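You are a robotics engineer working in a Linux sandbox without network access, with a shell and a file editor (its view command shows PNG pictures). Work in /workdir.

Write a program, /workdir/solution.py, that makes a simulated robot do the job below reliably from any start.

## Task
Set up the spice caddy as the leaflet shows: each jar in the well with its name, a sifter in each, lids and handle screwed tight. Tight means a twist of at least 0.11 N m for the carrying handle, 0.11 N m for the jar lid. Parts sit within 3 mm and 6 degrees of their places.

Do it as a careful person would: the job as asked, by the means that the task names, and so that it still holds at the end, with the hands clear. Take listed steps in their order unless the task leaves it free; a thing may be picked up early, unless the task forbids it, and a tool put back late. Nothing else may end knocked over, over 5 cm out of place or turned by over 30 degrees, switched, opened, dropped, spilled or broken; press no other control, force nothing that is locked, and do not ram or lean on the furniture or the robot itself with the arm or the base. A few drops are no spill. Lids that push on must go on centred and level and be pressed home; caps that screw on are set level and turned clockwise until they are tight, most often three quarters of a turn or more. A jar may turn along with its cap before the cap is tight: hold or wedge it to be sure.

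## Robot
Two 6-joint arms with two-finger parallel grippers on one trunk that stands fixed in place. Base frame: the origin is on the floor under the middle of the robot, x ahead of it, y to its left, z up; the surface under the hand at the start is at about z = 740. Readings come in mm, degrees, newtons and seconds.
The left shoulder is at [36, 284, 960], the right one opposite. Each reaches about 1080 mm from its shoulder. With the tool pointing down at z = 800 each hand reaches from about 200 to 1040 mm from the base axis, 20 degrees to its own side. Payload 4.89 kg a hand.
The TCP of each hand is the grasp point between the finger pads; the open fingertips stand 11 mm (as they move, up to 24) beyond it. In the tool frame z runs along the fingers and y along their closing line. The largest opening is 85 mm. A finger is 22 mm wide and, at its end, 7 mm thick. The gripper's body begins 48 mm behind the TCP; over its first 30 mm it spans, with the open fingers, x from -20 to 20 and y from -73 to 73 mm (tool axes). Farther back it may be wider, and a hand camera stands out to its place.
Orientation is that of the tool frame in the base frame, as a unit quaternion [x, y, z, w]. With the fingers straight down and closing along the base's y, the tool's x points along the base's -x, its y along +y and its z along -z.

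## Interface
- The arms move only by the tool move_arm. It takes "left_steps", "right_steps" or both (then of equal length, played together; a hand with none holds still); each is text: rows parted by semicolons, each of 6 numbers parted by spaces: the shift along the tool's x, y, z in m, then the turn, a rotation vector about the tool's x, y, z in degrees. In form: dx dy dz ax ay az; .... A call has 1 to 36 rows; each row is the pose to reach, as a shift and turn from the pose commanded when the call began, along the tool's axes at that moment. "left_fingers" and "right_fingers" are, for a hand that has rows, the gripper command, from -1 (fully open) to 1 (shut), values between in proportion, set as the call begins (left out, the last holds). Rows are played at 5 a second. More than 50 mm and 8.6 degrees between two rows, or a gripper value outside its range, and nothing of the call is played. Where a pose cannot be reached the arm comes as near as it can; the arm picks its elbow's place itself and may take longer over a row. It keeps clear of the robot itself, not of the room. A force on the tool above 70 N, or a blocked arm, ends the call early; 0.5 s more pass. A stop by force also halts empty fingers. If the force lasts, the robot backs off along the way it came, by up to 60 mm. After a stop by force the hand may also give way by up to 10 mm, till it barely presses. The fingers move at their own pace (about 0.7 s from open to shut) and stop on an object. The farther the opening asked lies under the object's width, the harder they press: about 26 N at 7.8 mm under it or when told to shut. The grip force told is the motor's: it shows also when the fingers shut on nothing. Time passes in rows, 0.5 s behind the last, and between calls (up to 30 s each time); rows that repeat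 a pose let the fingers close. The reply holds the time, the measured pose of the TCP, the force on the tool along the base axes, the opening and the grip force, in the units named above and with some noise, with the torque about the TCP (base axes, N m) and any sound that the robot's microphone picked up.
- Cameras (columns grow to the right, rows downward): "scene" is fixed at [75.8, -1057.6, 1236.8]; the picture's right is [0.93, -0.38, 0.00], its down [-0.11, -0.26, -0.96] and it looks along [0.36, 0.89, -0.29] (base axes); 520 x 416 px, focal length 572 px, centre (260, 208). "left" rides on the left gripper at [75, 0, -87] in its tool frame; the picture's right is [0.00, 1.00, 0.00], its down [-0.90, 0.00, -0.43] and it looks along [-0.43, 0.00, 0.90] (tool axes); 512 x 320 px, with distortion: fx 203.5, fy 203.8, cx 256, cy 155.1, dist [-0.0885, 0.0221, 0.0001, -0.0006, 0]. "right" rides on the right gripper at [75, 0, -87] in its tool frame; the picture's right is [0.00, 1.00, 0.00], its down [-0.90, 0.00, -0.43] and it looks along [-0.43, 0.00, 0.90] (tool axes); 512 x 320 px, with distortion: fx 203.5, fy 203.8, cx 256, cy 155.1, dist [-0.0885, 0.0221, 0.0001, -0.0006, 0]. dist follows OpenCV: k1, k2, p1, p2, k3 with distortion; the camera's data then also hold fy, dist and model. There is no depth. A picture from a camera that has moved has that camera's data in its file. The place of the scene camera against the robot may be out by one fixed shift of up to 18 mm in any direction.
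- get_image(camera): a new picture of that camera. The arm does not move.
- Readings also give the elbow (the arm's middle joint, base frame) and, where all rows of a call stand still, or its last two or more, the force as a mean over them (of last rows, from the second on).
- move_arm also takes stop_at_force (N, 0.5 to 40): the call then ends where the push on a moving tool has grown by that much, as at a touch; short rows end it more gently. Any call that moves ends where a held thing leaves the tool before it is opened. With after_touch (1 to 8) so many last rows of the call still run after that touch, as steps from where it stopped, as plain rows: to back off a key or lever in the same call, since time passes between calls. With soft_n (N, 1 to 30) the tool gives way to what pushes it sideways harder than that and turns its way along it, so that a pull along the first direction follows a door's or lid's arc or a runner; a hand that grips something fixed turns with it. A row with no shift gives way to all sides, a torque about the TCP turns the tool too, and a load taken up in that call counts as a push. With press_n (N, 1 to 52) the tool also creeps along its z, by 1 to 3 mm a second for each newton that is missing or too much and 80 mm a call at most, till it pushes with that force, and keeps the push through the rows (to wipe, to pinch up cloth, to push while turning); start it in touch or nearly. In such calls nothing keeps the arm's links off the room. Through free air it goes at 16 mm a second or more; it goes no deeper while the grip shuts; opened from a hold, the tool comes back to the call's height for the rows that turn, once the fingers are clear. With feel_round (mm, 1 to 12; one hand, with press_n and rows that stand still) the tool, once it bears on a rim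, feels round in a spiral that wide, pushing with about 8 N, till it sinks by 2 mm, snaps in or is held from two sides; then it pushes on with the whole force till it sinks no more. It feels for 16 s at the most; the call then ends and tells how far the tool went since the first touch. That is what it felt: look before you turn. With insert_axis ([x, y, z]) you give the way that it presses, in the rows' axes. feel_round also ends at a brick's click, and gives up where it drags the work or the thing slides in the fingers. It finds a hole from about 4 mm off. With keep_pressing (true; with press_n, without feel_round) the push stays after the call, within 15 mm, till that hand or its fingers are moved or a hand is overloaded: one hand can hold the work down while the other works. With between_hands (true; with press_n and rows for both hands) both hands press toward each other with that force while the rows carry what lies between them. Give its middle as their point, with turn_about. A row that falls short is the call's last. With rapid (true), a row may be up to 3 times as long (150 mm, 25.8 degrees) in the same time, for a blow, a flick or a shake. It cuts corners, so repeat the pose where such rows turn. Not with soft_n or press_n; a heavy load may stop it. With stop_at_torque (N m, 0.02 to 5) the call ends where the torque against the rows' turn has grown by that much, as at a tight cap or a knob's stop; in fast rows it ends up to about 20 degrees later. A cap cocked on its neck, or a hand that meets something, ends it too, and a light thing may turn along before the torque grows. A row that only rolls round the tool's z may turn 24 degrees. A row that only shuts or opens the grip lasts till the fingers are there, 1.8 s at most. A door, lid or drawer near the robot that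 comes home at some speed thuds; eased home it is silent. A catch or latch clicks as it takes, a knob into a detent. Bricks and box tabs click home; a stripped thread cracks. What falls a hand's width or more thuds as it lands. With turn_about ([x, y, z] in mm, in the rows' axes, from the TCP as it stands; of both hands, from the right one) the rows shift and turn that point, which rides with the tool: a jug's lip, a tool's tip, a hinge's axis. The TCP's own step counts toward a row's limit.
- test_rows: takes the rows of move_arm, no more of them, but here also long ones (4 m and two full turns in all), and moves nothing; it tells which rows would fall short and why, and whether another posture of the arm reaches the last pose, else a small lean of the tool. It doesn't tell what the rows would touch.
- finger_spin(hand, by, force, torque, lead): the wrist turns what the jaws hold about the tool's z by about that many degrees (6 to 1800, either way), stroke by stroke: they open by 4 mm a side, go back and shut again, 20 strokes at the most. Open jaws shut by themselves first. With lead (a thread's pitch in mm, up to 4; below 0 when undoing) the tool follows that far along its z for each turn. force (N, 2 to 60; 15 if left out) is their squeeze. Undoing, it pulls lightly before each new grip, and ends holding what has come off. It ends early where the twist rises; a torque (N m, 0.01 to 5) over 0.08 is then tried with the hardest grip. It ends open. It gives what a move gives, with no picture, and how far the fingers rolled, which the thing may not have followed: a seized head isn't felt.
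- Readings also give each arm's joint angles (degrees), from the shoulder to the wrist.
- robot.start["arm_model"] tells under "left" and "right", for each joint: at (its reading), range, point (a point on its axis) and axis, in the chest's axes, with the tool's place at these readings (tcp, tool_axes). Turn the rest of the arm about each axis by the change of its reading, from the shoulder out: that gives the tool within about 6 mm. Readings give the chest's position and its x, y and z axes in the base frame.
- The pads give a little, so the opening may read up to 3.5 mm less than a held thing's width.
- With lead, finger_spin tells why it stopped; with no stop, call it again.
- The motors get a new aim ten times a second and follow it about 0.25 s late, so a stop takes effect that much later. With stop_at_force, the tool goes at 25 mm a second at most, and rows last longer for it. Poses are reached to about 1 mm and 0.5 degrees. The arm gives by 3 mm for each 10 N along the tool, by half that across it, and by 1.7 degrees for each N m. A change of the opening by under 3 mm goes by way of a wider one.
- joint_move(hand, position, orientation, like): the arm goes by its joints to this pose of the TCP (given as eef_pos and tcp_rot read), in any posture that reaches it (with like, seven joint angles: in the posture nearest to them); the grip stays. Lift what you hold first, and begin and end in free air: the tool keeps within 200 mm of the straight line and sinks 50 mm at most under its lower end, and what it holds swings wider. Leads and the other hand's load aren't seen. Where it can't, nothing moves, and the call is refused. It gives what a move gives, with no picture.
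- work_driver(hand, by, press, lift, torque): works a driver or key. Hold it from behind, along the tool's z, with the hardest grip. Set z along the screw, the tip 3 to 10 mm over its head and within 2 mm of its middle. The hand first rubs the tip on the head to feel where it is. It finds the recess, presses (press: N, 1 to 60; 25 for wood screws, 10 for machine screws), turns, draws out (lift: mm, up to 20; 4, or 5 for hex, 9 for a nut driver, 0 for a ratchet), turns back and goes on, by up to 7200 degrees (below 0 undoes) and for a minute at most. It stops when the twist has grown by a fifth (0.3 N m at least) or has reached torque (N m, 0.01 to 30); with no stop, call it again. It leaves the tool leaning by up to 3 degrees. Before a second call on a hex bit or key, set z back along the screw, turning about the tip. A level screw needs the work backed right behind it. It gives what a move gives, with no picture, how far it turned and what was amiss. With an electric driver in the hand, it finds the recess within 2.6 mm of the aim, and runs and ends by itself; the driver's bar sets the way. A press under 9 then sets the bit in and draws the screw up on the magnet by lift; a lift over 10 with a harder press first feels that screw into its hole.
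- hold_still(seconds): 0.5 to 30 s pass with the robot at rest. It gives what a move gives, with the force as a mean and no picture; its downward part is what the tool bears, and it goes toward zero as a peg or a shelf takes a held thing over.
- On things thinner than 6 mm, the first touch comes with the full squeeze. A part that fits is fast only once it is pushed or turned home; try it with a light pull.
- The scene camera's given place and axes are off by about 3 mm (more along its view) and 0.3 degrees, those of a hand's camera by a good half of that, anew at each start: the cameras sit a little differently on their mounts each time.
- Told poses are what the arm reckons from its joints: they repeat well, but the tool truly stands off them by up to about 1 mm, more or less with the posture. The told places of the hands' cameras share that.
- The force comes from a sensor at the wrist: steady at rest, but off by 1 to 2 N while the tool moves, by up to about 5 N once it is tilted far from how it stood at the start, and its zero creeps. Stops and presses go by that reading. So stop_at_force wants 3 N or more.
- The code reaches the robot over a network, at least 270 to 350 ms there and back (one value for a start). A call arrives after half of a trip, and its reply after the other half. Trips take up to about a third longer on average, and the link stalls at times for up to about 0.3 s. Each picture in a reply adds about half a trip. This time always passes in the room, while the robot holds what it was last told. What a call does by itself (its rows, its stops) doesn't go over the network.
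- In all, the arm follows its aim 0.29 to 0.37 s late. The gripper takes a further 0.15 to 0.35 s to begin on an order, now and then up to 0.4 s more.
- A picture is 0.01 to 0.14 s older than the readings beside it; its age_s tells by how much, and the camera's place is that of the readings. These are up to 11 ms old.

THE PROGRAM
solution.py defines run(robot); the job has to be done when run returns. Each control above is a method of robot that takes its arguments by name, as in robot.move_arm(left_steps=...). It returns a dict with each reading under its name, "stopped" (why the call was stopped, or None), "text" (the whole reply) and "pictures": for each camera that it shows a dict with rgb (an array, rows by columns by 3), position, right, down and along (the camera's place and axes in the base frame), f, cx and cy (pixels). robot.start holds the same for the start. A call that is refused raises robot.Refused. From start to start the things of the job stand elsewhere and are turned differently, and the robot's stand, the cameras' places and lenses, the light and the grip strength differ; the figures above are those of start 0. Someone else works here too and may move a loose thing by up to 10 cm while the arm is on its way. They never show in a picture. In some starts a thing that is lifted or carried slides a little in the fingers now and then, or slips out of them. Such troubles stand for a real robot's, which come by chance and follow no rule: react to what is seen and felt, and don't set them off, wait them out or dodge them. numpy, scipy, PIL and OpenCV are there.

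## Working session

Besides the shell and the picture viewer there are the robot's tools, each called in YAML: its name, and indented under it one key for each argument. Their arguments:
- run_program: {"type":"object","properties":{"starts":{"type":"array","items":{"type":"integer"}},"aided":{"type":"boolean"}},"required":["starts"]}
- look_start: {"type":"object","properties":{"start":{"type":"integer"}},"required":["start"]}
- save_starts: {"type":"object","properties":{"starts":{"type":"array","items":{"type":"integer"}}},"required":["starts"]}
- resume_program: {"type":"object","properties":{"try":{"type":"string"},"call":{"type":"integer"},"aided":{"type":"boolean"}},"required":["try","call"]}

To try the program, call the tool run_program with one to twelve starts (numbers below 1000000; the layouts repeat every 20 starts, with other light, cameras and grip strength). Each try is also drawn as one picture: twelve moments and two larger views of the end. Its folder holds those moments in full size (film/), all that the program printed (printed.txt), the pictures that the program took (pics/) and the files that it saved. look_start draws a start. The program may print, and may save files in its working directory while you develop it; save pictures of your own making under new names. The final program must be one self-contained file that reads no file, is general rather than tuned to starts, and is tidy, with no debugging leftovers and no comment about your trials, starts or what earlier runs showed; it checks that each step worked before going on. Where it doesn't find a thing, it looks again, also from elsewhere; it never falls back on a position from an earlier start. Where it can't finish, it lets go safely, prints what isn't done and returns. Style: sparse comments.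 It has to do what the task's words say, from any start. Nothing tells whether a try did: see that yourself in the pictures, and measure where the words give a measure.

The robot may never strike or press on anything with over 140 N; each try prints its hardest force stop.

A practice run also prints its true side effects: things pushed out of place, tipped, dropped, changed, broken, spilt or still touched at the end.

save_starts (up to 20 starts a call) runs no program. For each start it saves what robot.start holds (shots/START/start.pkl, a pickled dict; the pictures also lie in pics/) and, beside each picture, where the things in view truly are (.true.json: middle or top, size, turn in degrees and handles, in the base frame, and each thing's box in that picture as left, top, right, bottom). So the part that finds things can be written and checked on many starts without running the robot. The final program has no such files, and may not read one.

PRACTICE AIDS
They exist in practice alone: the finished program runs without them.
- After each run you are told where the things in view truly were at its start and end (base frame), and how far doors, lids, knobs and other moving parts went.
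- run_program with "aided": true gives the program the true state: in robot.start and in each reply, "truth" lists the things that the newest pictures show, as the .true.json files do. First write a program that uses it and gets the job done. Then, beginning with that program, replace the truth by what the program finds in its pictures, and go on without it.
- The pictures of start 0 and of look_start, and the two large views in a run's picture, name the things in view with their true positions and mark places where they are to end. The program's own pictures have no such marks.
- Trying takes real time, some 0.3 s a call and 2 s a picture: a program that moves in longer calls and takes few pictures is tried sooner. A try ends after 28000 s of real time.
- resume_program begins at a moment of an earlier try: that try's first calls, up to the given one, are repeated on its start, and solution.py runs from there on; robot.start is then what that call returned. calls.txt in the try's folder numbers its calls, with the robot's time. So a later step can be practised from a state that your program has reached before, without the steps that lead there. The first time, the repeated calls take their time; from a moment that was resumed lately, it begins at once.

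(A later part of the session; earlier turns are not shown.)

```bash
        """Poses of the tool in the part's frame from which it may be taken, each with a cost."""
        tip = tip_depth(2 * part.radius)
        top = pose_of(UP * (part.top - GRIP_DEPTH[part.kind] + tip), DOWN)
        if part.tilt < 8:
            return [(pose_of(rotation=turn(UP * angle)) @ top, 0) for angle in range(0, 360, 90 if part.kind == "jar" else 15)]
        hinge = bearing(np.cross(UP, part.axis) @ part.pose[:3, :3])
        hinge -= wrap(hinge, 90) * (part.kind == "jar")
        found = []
        for flip in (-90, 90):
            spin = turn(UP * (hinge + flip))
            if part.tilt < 60:
                found += [(pose_of(rotation=turn(UP * off) @ spin) @ top, abs(off) / 5) for off in (0, -20, 20, -45, 45)
                          if off == 0 or part.kind != "jar"]
            spot = UP * {"jar": -5, "handle": 60, "lid": 3, "sifter": 3}[part.kind]
            for lean, reach in itertools.product((45, 35, 55, 25) if part.tilt >= 60 else (15, 0), (12, 7, 3)):
                rotation = turn(heading(hinge) * (lean - part.tilt)) @ spin @ DOWN
                found.append((backed(pose_of(spot, rotation), tip - reach), 25 + abs(lean - 45) / 5 - reach / 2))
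        return found

    def plan_pick(self, part):
        """The best hand, grip and opening for a part."""
        width, options = 2 * part.radius, []
        for hand in self.hands:
            surroundings = self.surroundings(hand, but=[part])
            for grip, cost in self.grips(part):
                pose = part.pose @ grip
                if not (hand.reaches(pose) and hand.reaches(shifted(backed(pose, 80), UP * 130))):
                    continue
                cost += abs(hand.roll_of(pose)) / 25 + max(-hand.side * (part.centre[1] - self.world.caddy.centre[1]), 0) / 8
                for spare in (26, 12):
                    clear = self.clearance(hand, pose, (width, width + spare), surroundings)
                    if clear > 1:
                        clear = min(clear, *(self.clearance(hand, backed(pose, d), [width + spare], surroundings) for d in (40, 80)))
                    if clear > 1:
                        options.append((cost - 2 * min(clear, 18) - spare, hand, grip, width + spare, clear))
                    if clear > 11:
                        break
        if not options:
            raise Problem(f"the {part.name} cannot be reached")
        note('plan_pick', part.name, min(options, key=first)[1].name, min(options, key=first)[3:], 'tilt %.0f' % part.tilt)  #D
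        return min(options, key=first)[1:4]

    def pick(self, part):
        world, views = self.world, []
        for _ in range(5):
            hand, grip, opening = self.plan_pick(part)
            planned, expected = part.pose @ grip, part.pose
            self.engage(hand)
            self.travel(hand, backed(planned, 50 + GRIP_DEPTH[part.kind]), opening)
            view = hand.look()
            if not world.track(part, views + [view]):
                part.pose = expected
                if not world.track(part, self.look_about(hand, part.centre)):
                    raise Problem(f"the {part.name} is not where it was")
                continue
            world.forget_moved(view)
            self.compare(part, part.pose, 'pick')  #D
            goal = min((part.pose @ grip for grip, _ in self.grips(part)), key=lambda pose: mismatch(pose, planned))
            if mismatch(goal, planned) < 12:
                break
        else:
            raise Problem(f"the {part.name} does not stay in one place")
        hand.move(backed(goal, 20 + GRIP_DEPTH[part.kind]))
        if hand.feel(goal, 6.0) > 2.5:
            raise Problem(f"the fingers met something on the way to the {part.name}")
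        hand.set_fingers(0)
        if not -4.5 < hand.width - 2 * part.radius < 2.5:
            hand.set_fingers(opening)
            raise Problem(f"the {part.name} was not gripped squarely")
        hand.held, hand.grip, part.pose = part, inverse(hand.pose) @ part.pose, None
        hand.move(backed(hand.pose, 4), shifted(backed(hand.pose, 15), UP * 35), step=20)
        return hand

    def measure_grip(self, hand, view):
        """Fits the held part's pose between the fingers. Tells whether that worked."""
        part, bare = hand.held, copy.copy(view)
        bare.blockers = view.blockers[:-len(part.shape.hull)]
        swing = 3 if part.top > 20 else 0.3
        results = [fit(part.shape, view.tool @ hand.grip, [bare], freedom, axes=view.tool[:3, :3], spreads=spreads)
                   for freedom, spreads in (((2, 0.2, 0.5, 0.2, swing, 0.2), NARROW), ((6, 0.2, 6, 0.2, 8, 0.2), WIDE))]
        pose, agree, _ = results[int(results[1][1] > results[0][1] + 0.04)]
        d = inverse(view.tool) @ pose  #D
        note('grip', part.name, d[:3, 3] - hand.grip[:3, 3], turn_vector(d[:3, :3] @ hand.grip[:3, :3].T), ['%.2f' % r[1] for r in results], results[0][2])  #D
        self.compare(part, pose, 'held')  #D
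        if agree > 0.25:
            hand.grip = inverse(view.tool) @ pose
        return agree > 0.25

    # ------------------------------------------------------------ putting down

    def release(self, hand, spare=12):
        part, hand.held = hand.held, None
        part.pose = hand.pose @ hand.grip
        hand.set_fingers(2 * part.radius + spare)

    def put_aside(self, hand):
        """Stands the held part upright on a free spot."""
        world, part = self.world, hand.held
        hand.move(hand.pose, settle=1)
        self.measure_grip(hand, self.look(hand))
        surroundings = self.surroundings(hand)
        spots = grid(np.arange(420, 860, 20), np.arange(world.limits[0, 1] + 150, world.limits[1, 1] - 200, 20), [BOARD_Z + 15])
        room = np.min([solid.distance(spots) for solid in surroundings[1]], 0)
        cost = np.linalg.norm((spots - hand.pose[:3, 3])[:, :2], axis=1) - 5 * np.minimum(room, 95)
        usable = (room > 55) & (np.abs(world.past_board(spots) - 10) > 55)
        options = []
        for spot in spots[usable][np.argsort(cost[usable])][:120:2]:
            for angle in range(0, 360, 20):
                place = pose_of((*spot[:2], world.ground(spot) + part.top), turn(UP * angle))
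                goal = place @ inverse(hand.grip)
                if hand.reaches(goal) and hand.reaches(shifted(backed(goal, 60), UP * 150)):
                    clear = self.clearance(hand, goal, [2 * part.radius + 24], surroundings)
                    if clear > 8:
                        options.append((mismatch(goal, hand.pose) / 20 - min(clear, 25), goal))
            if len(options) > 10:
                break
        if not options:
            raise Problem(f"there is no free spot for the {part.name}")
        goal = min(options, key=first)[1]
        self.travel(hand, shifted(goal, UP * 30))
        place = goal @ hand.grip
        self.measure_grip(hand, self.look(hand))
        goal = place @ inverse(hand.grip)
        hand.move(shifted(goal, UP * 12))
        left = hand.feel(shifted(goal, UP * -5), 4.0, 2.5)
        note('put_aside', part.name, place[:3, 3], 'left %.1f' % left)  #D
        self.release(hand, 24)
        part.pose = place
        hand.move(backed(hand.pose, 70), step=25)

    def seat_for(self, part, jar):
        if part.kind == "handle":
            return pose_of(UP * SET_HEIGHT["handle"])
        x, y = jar.seat[:2, 3] if jar.seat is not None else (WELLS[jar.spice], 0)
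        return pose_of((x, y, SET_HEIGHT[part.kind]))

    def plan_place(self, hand, seat):
        """The seat, turned so that the hand is clear there and its camera sees the caddy."""
        world, part = self.world, hand.held
        surroundings, options = self.surroundings(hand), []
        for angle in range(0, 360, 90 if part.kind == "jar" else 10):
            spun = seat @ pose_of(rotation=turn(UP * angle))
            goal = world.caddy.pose @ spun @ inverse(hand.grip)
            if hand.reaches(goal) and hand.reaches(backed(goal, 100)):
                clear = min(self.clearance(hand, backed(goal, d), [2 * part.radius + 12], surroundings) for d in (12, 40, 70))
                towards_camera = goal[:3, 0] @ world.caddy.pose[:3, :3]
                blind = abs(towards_camera[0]) + 2 * max(-towards_camera[0] * np.sign(seat[0, 3]), 0)
                options.append((abs(hand.roll_of(goal)) / 40 + 6 * blind - 3 * min(clear, 12), clear, spun))
        if not options or min(options, key=first)[1] < 1:
            raise Problem(f"the place of the {part.name} cannot be reached")
        note('plan_place', part.name, 'clear %.1f' % min(options, key=first)[1])  #D
        return min(options, key=first)[2]

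    def find_caddy_again(self, hand):
        if not self.world.find_caddy(self.look_about(hand, self.world.caddy.centre)):
            self.find([self.world.caddy])
            self.engage(hand)

    def hover(self, hand, plan, opening=None):
        """Brings the hand to a pose that is planned from the caddy's, and measures the caddy from there."""
        world = self.world
        for _ in range(4):
            goal, before = plan(), world.caddy.pose
            self.travel(hand, goal, opening)
            view = self.look(hand)
            if not world.track_caddy(view):
                self.find_caddy_again(hand)
            elif mismatch(world.caddy.pose, before) < 12:
                self.compare(world.caddy, world.caddy.pose, 'hover')  #D
                return view
        raise Problem("the caddy could not be measured")

    def measure_seated(self, part, seat, view, freedom):
        """Fits a part at its seat. Returns its pose in the caddy's frame and how well it fits."""
        caddy = self.world.caddy
        others = [solid for thing in self.world.known(but=[part]) for solid in thing.hull()
                  if part.kind == "jar" or np.linalg.norm((thing.centre - (caddy.pose @ seat)[:3, 3])[:2]) > 20]
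        pose, agree, count = fit(part.shape, caddy.pose @ seat, [view], freedom, others, caddy.pose[:3, :3])
        d = inverse(caddy.pose) @ pose  #D
        note('seated', part.name, d[:3, 3] - seat[:3, 3], turn_vector(d[:3, :3] @ seat[:3, :3].T), '%.2f' % agree, count)  #D
        self.compare(part, pose, 'seated')  #D
        return inverse(caddy.pose) @ pose, agree * (count > 20)

    def insert(self, hand, jar):
        world, part = self.world, hand.held
        way_in = WAY_IN[part.kind]
        for attempt in range(4):
            def above_seat():
                seat = self.plan_place(hand, self.seat_for(part, jar))
                return world.caddy.pose @ shifted(seat, UP * (way_in + (25 if part.top > 20 else 65))) @ inverse(hand.grip)

            view = self.hover(hand, above_seat)
            if not self.measure_grip(hand, view) or angle_between(hand.grip[:3, 2], -UP) > 7:
                raise Problem(f"the {part.name} does not sit well in the fingers")
            seat = self.plan_place(hand, self.seat_for(part, jar))
            goal, axis = world.caddy.pose @ seat @ inverse(hand.grip), world.caddy.axis
            hand.move(shifted(goal, axis * (way_in + 20)), shifted(goal, axis * (way_in + 6)), settle=1, step=25)
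            short = hand.feel(shifted(goal, -1.5 * axis), 4.0, 3.0) - 1.5
            note('insert', part.name, 'short %.1f' % short)  #D
            if short < 2.5:
                break
            hand.move(shifted(goal, axis * (way_in + 25)), step=20)
        else:
            raise Problem(f"the {part.name} does not go in")
        self.release(hand)
        hand.move(shifted(hand.pose, axis * (GRIP_DEPTH[part.kind] + 50)), settle=2, step=30)
        view = hand.look()
        part.seat = seat
        world.track_caddy(view)
        found, agree = self.measure_seated(part, seat, view, (0.7, 0.7, 2, 0.3, 0.3, 1))
        if agree < 0.3 or np.linalg.norm(found[:3, 3] - seat[:3, 3]) > 3.5:
            part.seat, part.pose = None, world.caddy.pose @ found
            raise Problem(f"the {part.name} does not sit in its place")

    def fit_in(self, choices, jar=None):
        """Takes one of the parts to its place."""
        for _ in range(4):
            loose = [part for part in choices if part.seat is None]
            if all(part.pose is None for part in loose):
                self.find(loose)
            part = min((part for part in loose if part.pose is not None), key=self.awkwardness)
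            hand = self.pick(part)
            if angle_between(hand.grip[:3, 2], -UP) < 5:
                self.insert(hand, jar or part)
                return part
            self.put_aside(hand)
        raise Problem(f"the {part.name} does not stay upright")

    def awkwardness(self, part):
        room = gap_to(self.world.hulls(but=[part]), apply(part.pose, part.shape.skin))
        return part.tilt / 10 - min(room, 30) + part.failures * 20

    # ------------------------------------------------------------ screwing

    def turning_pose(self, hand, part, roll):
        height = part.top - GRIP_DEPTH[part.kind] + tip_depth(2 * part.radius)
        return hand.posed(part.centre + part.axis * height, -part.axis, roll)

    def free_rolls(self, hand, part, surroundings):
        """The widest span of the last joint in which the hand is clear at a seated part."""
        rolls = np.arange(-165, 166, 5)
        poses = [self.turning_pose(hand, part, roll) for roll in rolls]
        free = [hand.reaches(pose) and self.clearance(hand, pose, [2 * part.radius + 10], surroundings) > 3 for pose in poses]
        spans = [[roll for roll, _ in run] for is_free, run in itertools.groupby(zip(rolls, free), key=second) if is_free]
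        outward = part.centre - self.world.caddy.centre
        return max(spans, default=[], key=lambda span: len(span) + 4 * (
            self.turning_pose(hand, part, np.mean(span))[:2, 0] @ outward[:2] > 0))

    def stack_of(self, part):
        return [thing for thing in self.world.parts if thing.seat is not None and abs(thing.seat[0, 3] - part.seat[0, 3]) < 20]

    def plan_hold(self, parts):
        """The hand that turns the parts, and a pose in which the other presses on the caddy's far end."""
        world, options = self.world, []
        for turner in self.hands:
            holder = self.other(turner)
            poses = [self.turning_pose(turner, part, 0) for part in parts]
            if not all(turner.reaches(pose) for pose in poses):
                continue
            sweep = [cylinder(80, -180, 0), cylinder(105, -200, -75)]
            busy = [solid.placed(pose) for pose in poses for solid in sweep]
            busy += [solid for pose in poses for d in (0, 80) for solid in turner.solids(backed(pose, d))]
            for end in (-1, 1):
                if any(part.seat[0, 3] * end > 20 for part in parts):
                    continue
                stack = [thing for thing in world.parts if thing.seat is not None and thing.seat[0, 3] * end > 100]
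                spot = (126 * end, 0, max(thing.seat[2, 3] + thing.top for thing in stack)) if stack else (155 * end, 0, 0)
                spot = apply(world.caddy.pose, spot)
                ground, things, _ = self.surroundings(holder, but=[world.caddy, *stack])
                for angle, lean in itertools.product(range(0, 360, 30), (25, 40)):
                    rotation = turn(UP * angle) @ turn((0, lean, 0)) @ DOWN
                    pose = pose_of(spot - rotation @ (-8, 0, tip_depth(0) - 0.5), rotation)
                    if holder.reaches(pose) and holder.reaches(shifted(pose, UP * 150)):
                        clear = self.clearance(holder, pose, [0], (ground, things, world.walls[:2] + busy))
                        options.append((abs(holder.roll_of(pose)) / 30 + lean / 10 - min(clear, 35), clear, turner, pose))
        if not options or min(options, key=first)[1] < 0:
            raise Problem("the caddy cannot be held")
        note('plan_hold', 'clear %.1f' % min(options, key=first)[1], min(options, key=first)[2].name, 'turns')  #D
        return min(options, key=first)[2:]

    def hold_caddy(self, parts):
        """Presses the caddy down with one hand. Returns the other."""
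        caddy = self.world.caddy
        turner, pose = self.plan_hold(parts)
        holder, relative = self.other(turner), inverse(caddy.pose) @ pose
        self.engage(holder)
        self.hover(holder, lambda: shifted(caddy.pose @ relative, UP * 50), 0)
        pose = caddy.pose @ relative
        holder.move(shifted(pose, UP * 8), settle=1, step=25)
        self.holder = holder
        if not holder.feel(shifted(pose, UP * -16), 6.0, 3.0):
            raise Problem("the caddy was not felt under the fingers")
        holder.call(np.zeros((6, 6)), press_n=15, keep_pressing=True, insert_axis=[float(v) for v in -holder.pose[2, :3]])
        return turner

    def let_go_of_caddy(self):
        holder, self.holder = self.holder, None
        if holder:
            holder.pose = holder.measured()
            holder.move(shifted(holder.pose, UP * 16), step=3)
            holder.move(backed(shifted(holder.pose, UP * 20), 40))

    def screw(self, hand, part):
        world, pitch = self.world, PITCH[part.kind]
        opening, rise = 2 * part.radius + 10, GRIP_DEPTH[part.kind] + 45

        def free_span():
            span = self.free_rolls(hand, part, self.surroundings(hand, self.stack_of(part), self.other(hand).pose))
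            if len(span) < 6:
                raise Problem(f"there is no room to turn the {part.name}")
            return span

        span = free_span()
        across = [roll for roll in span if abs(self.turning_pose(hand, part, roll)[:3, 0] @ world.caddy.pose[:3, 1]) > 0.95]
        entry = min(across, key=abs) if across else np.mean(span)
        self.hover(hand, lambda: backed(self.turning_pose(hand, part, entry), rise), opening)
        span = free_span()
        note('screw', part.name, hand.name, span[0], span[-1])  #D
        goal = self.turning_pose(hand, part, entry)
        hand.move(backed(goal, GRIP_DEPTH[part.kind] + 5))
        if hand.feel(goal, 6.0) > 2.5:
            raise Problem(f"the fingers met something beside the {part.name}")
        turned_by, snug, is_tight = 0.0, False, False
        while turned_by < 360 * (5 / pitch + 1) and not is_tight:
            back = span[-1] - hand.roll_of(hand.pose)
            if back > 1:
                hand.roll(-min(back, 40) if snug else -back)
            hand.set_fingers(0)
            if not -4.5 < hand.width - 2 * part.radius < 2.5:
                hand.set_fingers(opening)
                raise Problem(f"the {part.name} was not gripped for turning")
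            room = hand.roll_of(hand.pose) - span[0]
            if snug:
                angle, is_tight = hand.roll(min(room, 36), 1.5, pitch, stop_at_torque=TIGHTENING_TORQUE)
                snug = False
            else:
                angle, snug = hand.roll(room, 16, pitch, stop_at_torque=0.13)
            turned_by += angle
            note('  turned %.0f' % turned_by, snug, is_tight)  #D
            hand.set_fingers(opening)
        if abs(entry - hand.roll_of(hand.pose)) > 1:
            hand.roll(hand.roll_of(hand.pose) - entry)
        hand.move(backed(hand.pose, rise), settle=2, step=30)
        view = hand.look()
        seat = shifted(part.seat, UP * (TIGHT_HEIGHT[part.kind] - part.seat[2, 3]))
        part.seat = seat
        world.track_caddy(view)
        self.compare(world.caddy, world.caddy.pose, 'screwed')  #D
        found, agree = self.measure_seated(part, seat, view, (0.1, 0.1, 3, 0.1, 0.1, 1))
        if not is_tight:
            raise Problem(f"the {part.name} does not become tight")
        self.tight.append(part)

    def tighten(self, parts):
        parts = [part for part in parts if part not in self.tight]
        turner = self.hold_caddy(parts)
        for part in parts:
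            self.screw(turner, part)
        self.let_go_of_caddy()

    # ------------------------------------------------------------ the steps

    def recover(self):
        """Brings the hands clear and empty after a step went wrong."""
        for hand in self.hands:
            if hand is not self.holder and hand.pose[2, 3] < 1000:
                hand.pose = hand.measured()
                hand.move(backed(hand.pose, 50), step=20)
        self.let_go_of_caddy()
        for hand in self.hands:
            if hand.held:
                self.put_aside(hand)

    def attempt(self, step, *arguments):
        for number in range(6):
            try:
                if number:
                    self.recover()
                return step(*arguments)
            except (Problem, self.robot.Refused) as problem:
                print(f"Setback: {problem}.")
                note('SETBACK', problem)  #D
                if DEBUG['clock'] > 1100: break  #D
        raise Problem("too many setbacks")

    def work(self):
        world = self.world
        self.attempt(self.fit_in, [world.handle])
        self.attempt(self.tighten, [world.handle])
        inner_first = sorted(world.jars, key=lambda jar: abs(WELLS[jar.spice]))
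        for jar in inner_first:
            self.attempt(self.fit_in, [jar])
        for jar in inner_first:
            self.attempt(self.fit_in, world.sifters, jar)
        for pair in (world.jars[1::-1], world.jars[2:]):
            self.attempt(self.tighten, [self.attempt(self.fit_in, world.lids, jar) for jar in pair])
        for hand in self.hands:
            self.attempt(self.park, hand)


def run(robot):
    DEBUG['on'] = True  #D
    job = Job(robot)
    try:
        job.work()
        print("The spice caddy is set up.")
    except Problem as problem:
        print(f"Stopped: {problem}.")
    finally:  #D
        import pickle  #D
        pickle.dump(DEBUG['shots'], open('shots.pkl', 'wb'))  #D
E
python3 - <<'E'
s=open('/workdir/dev/p1_shapes.py').read()
s=s.replace("import functools","import copy\nimport functools")
s=s.replace('''def apply(''','''def mismatch(a, b):
    """How far two poses are apart, a degree counting as a millimetre."""
    return np.linalg.norm(a[:3, 3] - b[:3, 3]) + np.linalg.norm(turn_vector(a[:3, :3].T @ b[:3, :3]))


def apply(''')
open('/workdir/dev/p1_shapes.py','w').write(s)
s=open('/workdir/dev/p3_world.py').read()
s=s.replace("        self.seat = None\n","        self.seat = None\n        self.failures = 0\n")
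s=s.replace("def find_parts(self, views):","def find_parts(self, views, but=()):").replace("missing = [part for part in group if part.pose is None]","missing = [part for part in group if part.pose is None and part not in but]")
open('/workdir/dev/p3_world.py','w').write(s)
E
cat > build.py <<'E'
import sys,re
final='final' in sys.argv
out=''
for f in ('p1_shapes','p2_views','p3_world','p4_arm','p5_job'):
    for l in open(f'/workdir/dev/{f}.py'):
        if l.startswith('from p') or (final and l.rstrip().endswith('#D')): continue
        out+=l
out=re.sub(r'\n{4,}','\n\n\n',out); out=re.sub(r'\n\n\n(    )',r'\n\n\1',out)
open('/workdir/solution.py','w').write(out); compile(out,'s','exec'); print(out.count('\n'),'lines')
E
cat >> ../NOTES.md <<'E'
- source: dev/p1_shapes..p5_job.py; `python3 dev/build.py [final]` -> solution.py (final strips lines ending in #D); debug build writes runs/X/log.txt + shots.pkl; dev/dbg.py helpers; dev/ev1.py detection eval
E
python3 build.py; cat > /tmp/t.py <<'E'
import sys; sys.path.insert(0,'/workdir/dev')
from dbg import *
from p5_job import *
import time
class R: start=pickle.load(open('/workdir/shots/0/start.pkl','rb'))
j=Job(R)
for h in j.hands: print(h.roll_of(h.pose),h.links(h.pose)[0][-4:],mismatch(h.posed(h.pose[:3,3],h.pose[:3,2],h.roll_of(h.pose)),h.pose),h.roll_of(pose_of(h.pose[:3,3],turn(UP*60)@DOWN)),h.reaches(j.rest_pose(h)))
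for n in (21,22,23,24,25,26,27,28,29,30,31,32,33,36,39):
    w=j.world=pickle.load(open(f'/tmp/w{n}.pkl','rb'));t0=time.time();o=[]
    for p in [w.handle]+w.jars+w.sifters+w.lids:
        if p.pose is None: continue
        try: h,g,op=j.plan_pick(p);o.append(h.name[0]+'%d'%(op-2*p.radius))
        except Problem as e: print(n,e,p.centre,p.axis)
        p.pose=None
    t1=time.time()
    w.handle.seat=j.seat_for(w.handle,None);w.set_caddy(w.caddy.pose)
    r=[j.plan_hold([w.handle])]
    for a,b,c in zip(w.jars,w.sifters,w.lids):
        for x in (a,b,c): x.seat=j.seat_for(x,a)
    w.set_caddy(w.caddy.pose)
    for L in (w.lids[:2],w.lids[2:]):
        t,P=j.plan_hold(L);o+=[t.name]+[5*len(j.free_rolls(t,l,j.surroundings(t,j.stack_of(l),P)))-5 for l in L]
    print(n,*o,'%.1f %.1f'%(t1-t0,time.time()-t1))
E
python3 /tmp/t.py
```

```text
1565 lines
10.086593473027959 [[ 572.90  193.70 1324.30]
 [ 474.41  211.02 1324.30]
 [ 497.62  342.99 1324.30]
 [ 115.63  410.15 1381.26]] 1.5230444949647077e-15 69.97200195219895 True
1.5414089846249752 [[ 608.28 -300.80 1334.50]
 [ 508.32 -298.11 1334.70]
 [ 504.72 -432.06 1334.70]
 [ 115.64 -421.59 1381.37]] 5.854844702678885e-17 61.542782820925304 True
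21 the handle cannot be reached [ 878.84 -190.84  815.02] [-0.00 -0.00  1.00]
21 r26 l26 r26 l26 l26 l26 l26 l26 r26 r26 r26 r26 right 330 75 left 80 330 4.4 4.5
22 the handle cannot be reached [764.56  -4.45 827.02] [-0.00 -0.00  1.00]
22 l26 l26 r26 l26 l26 l26 l26 l26 r26 r26 r26 r26 left 330 70 right 80 330 4.6 3.6
23 r26 r26 l26 r26 l26 l26 l26 l26 l26 r26 r26 r26 r26 left 330 80 right 80 330 4.3 3.8
24 the paprika jar cannot be reached [821.04 -45.98 802.09] [-0.00 -0.00  1.00]
24 r26 l26 l26 r26 l26 l26 l26 l26 r26 r26 r26 r26 right 330 80 left 80 330 3.2 2.2
25 r26 r26 l26 l26 r26 l26 l26 l26 l26 r26 r26 r26 r26 right 330 80 left 80 330 3.5 3.7
26 the handle cannot be reached [811.98  22.77 826.99] [-0.00 -0.00  1.00]
26 l26 r26 r26 r26 r26 l26 l26 l26 r26 r26 r26 r26 right 330 75 right 75 330 2.7 3.6
27 the garlic jar cannot be reached [637.01 500.08 761.97] [ 0.00  1.00 -0.00]
27 r26 l26 l26 l26 l26 l26 l26 r26 r26 r26 r26 right 330 80 left 80 330 4.5 3.8
28 the sifter cannot be reached [864.70 -19.18 758.98] [-0.00  0.00  1.00]
28 r26 l26 l26 r26 r26 l26 l26 r26 r26 r26 r26 r26 right 330 80 left 80 330 3.9 3.4
29 the garlic jar cannot be reached [628.07 411.87 762.00] [ 0.46  0.89 -0.00]
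29 r26 l26 r26 l26 l26 l26 l26 l26 r26 r26 r26 r26 left 330 80 right 80 330 4.0 3.4
30 r26 l26 r26 l26 l26 l26 l26 l26 l26 r26 r26 r26 r26 right 330 80 left 80 330 4.0 2.2
31 the handle cannot be reached [ 911.96 -238.10  753.63] [ 0.99 -0.11  0.05]
31 l26 l26 r26 r26 l26 l26 l26 l26 r26 r26 r26 r26 right 330 80 left 80 330 2.5 3.2
32 the chives jar cannot be reached [ 929.92 -172.26  761.98] [ 0.95 -0.33  0.00]
32 r26 l26 l26 l26 l26 l26 l26 l26 r26 r26 r26 r26 right 330 80 left 80 330 3.0 3.6
33 r26 l26 l26 l26 r26 l26 r26 l26 r26 r26 r26 r26 r26 left 330 80 right 80 330 3.5 3.6
36 r26 r26 l26 r26 l26 l26 l26 l26 l26 r26 r26 r26 r26 right 330 80 right 80 330 3.3 3.3
39 the pepper jar cannot be reached [698.55 438.46 762.00] [-0.36  0.93 -0.00]
39 r26 l26 r26 r26 l26 l26 l26 l26 l26 r26 r26 r26 left 330 80 right 80 330 3.9 3.8
```

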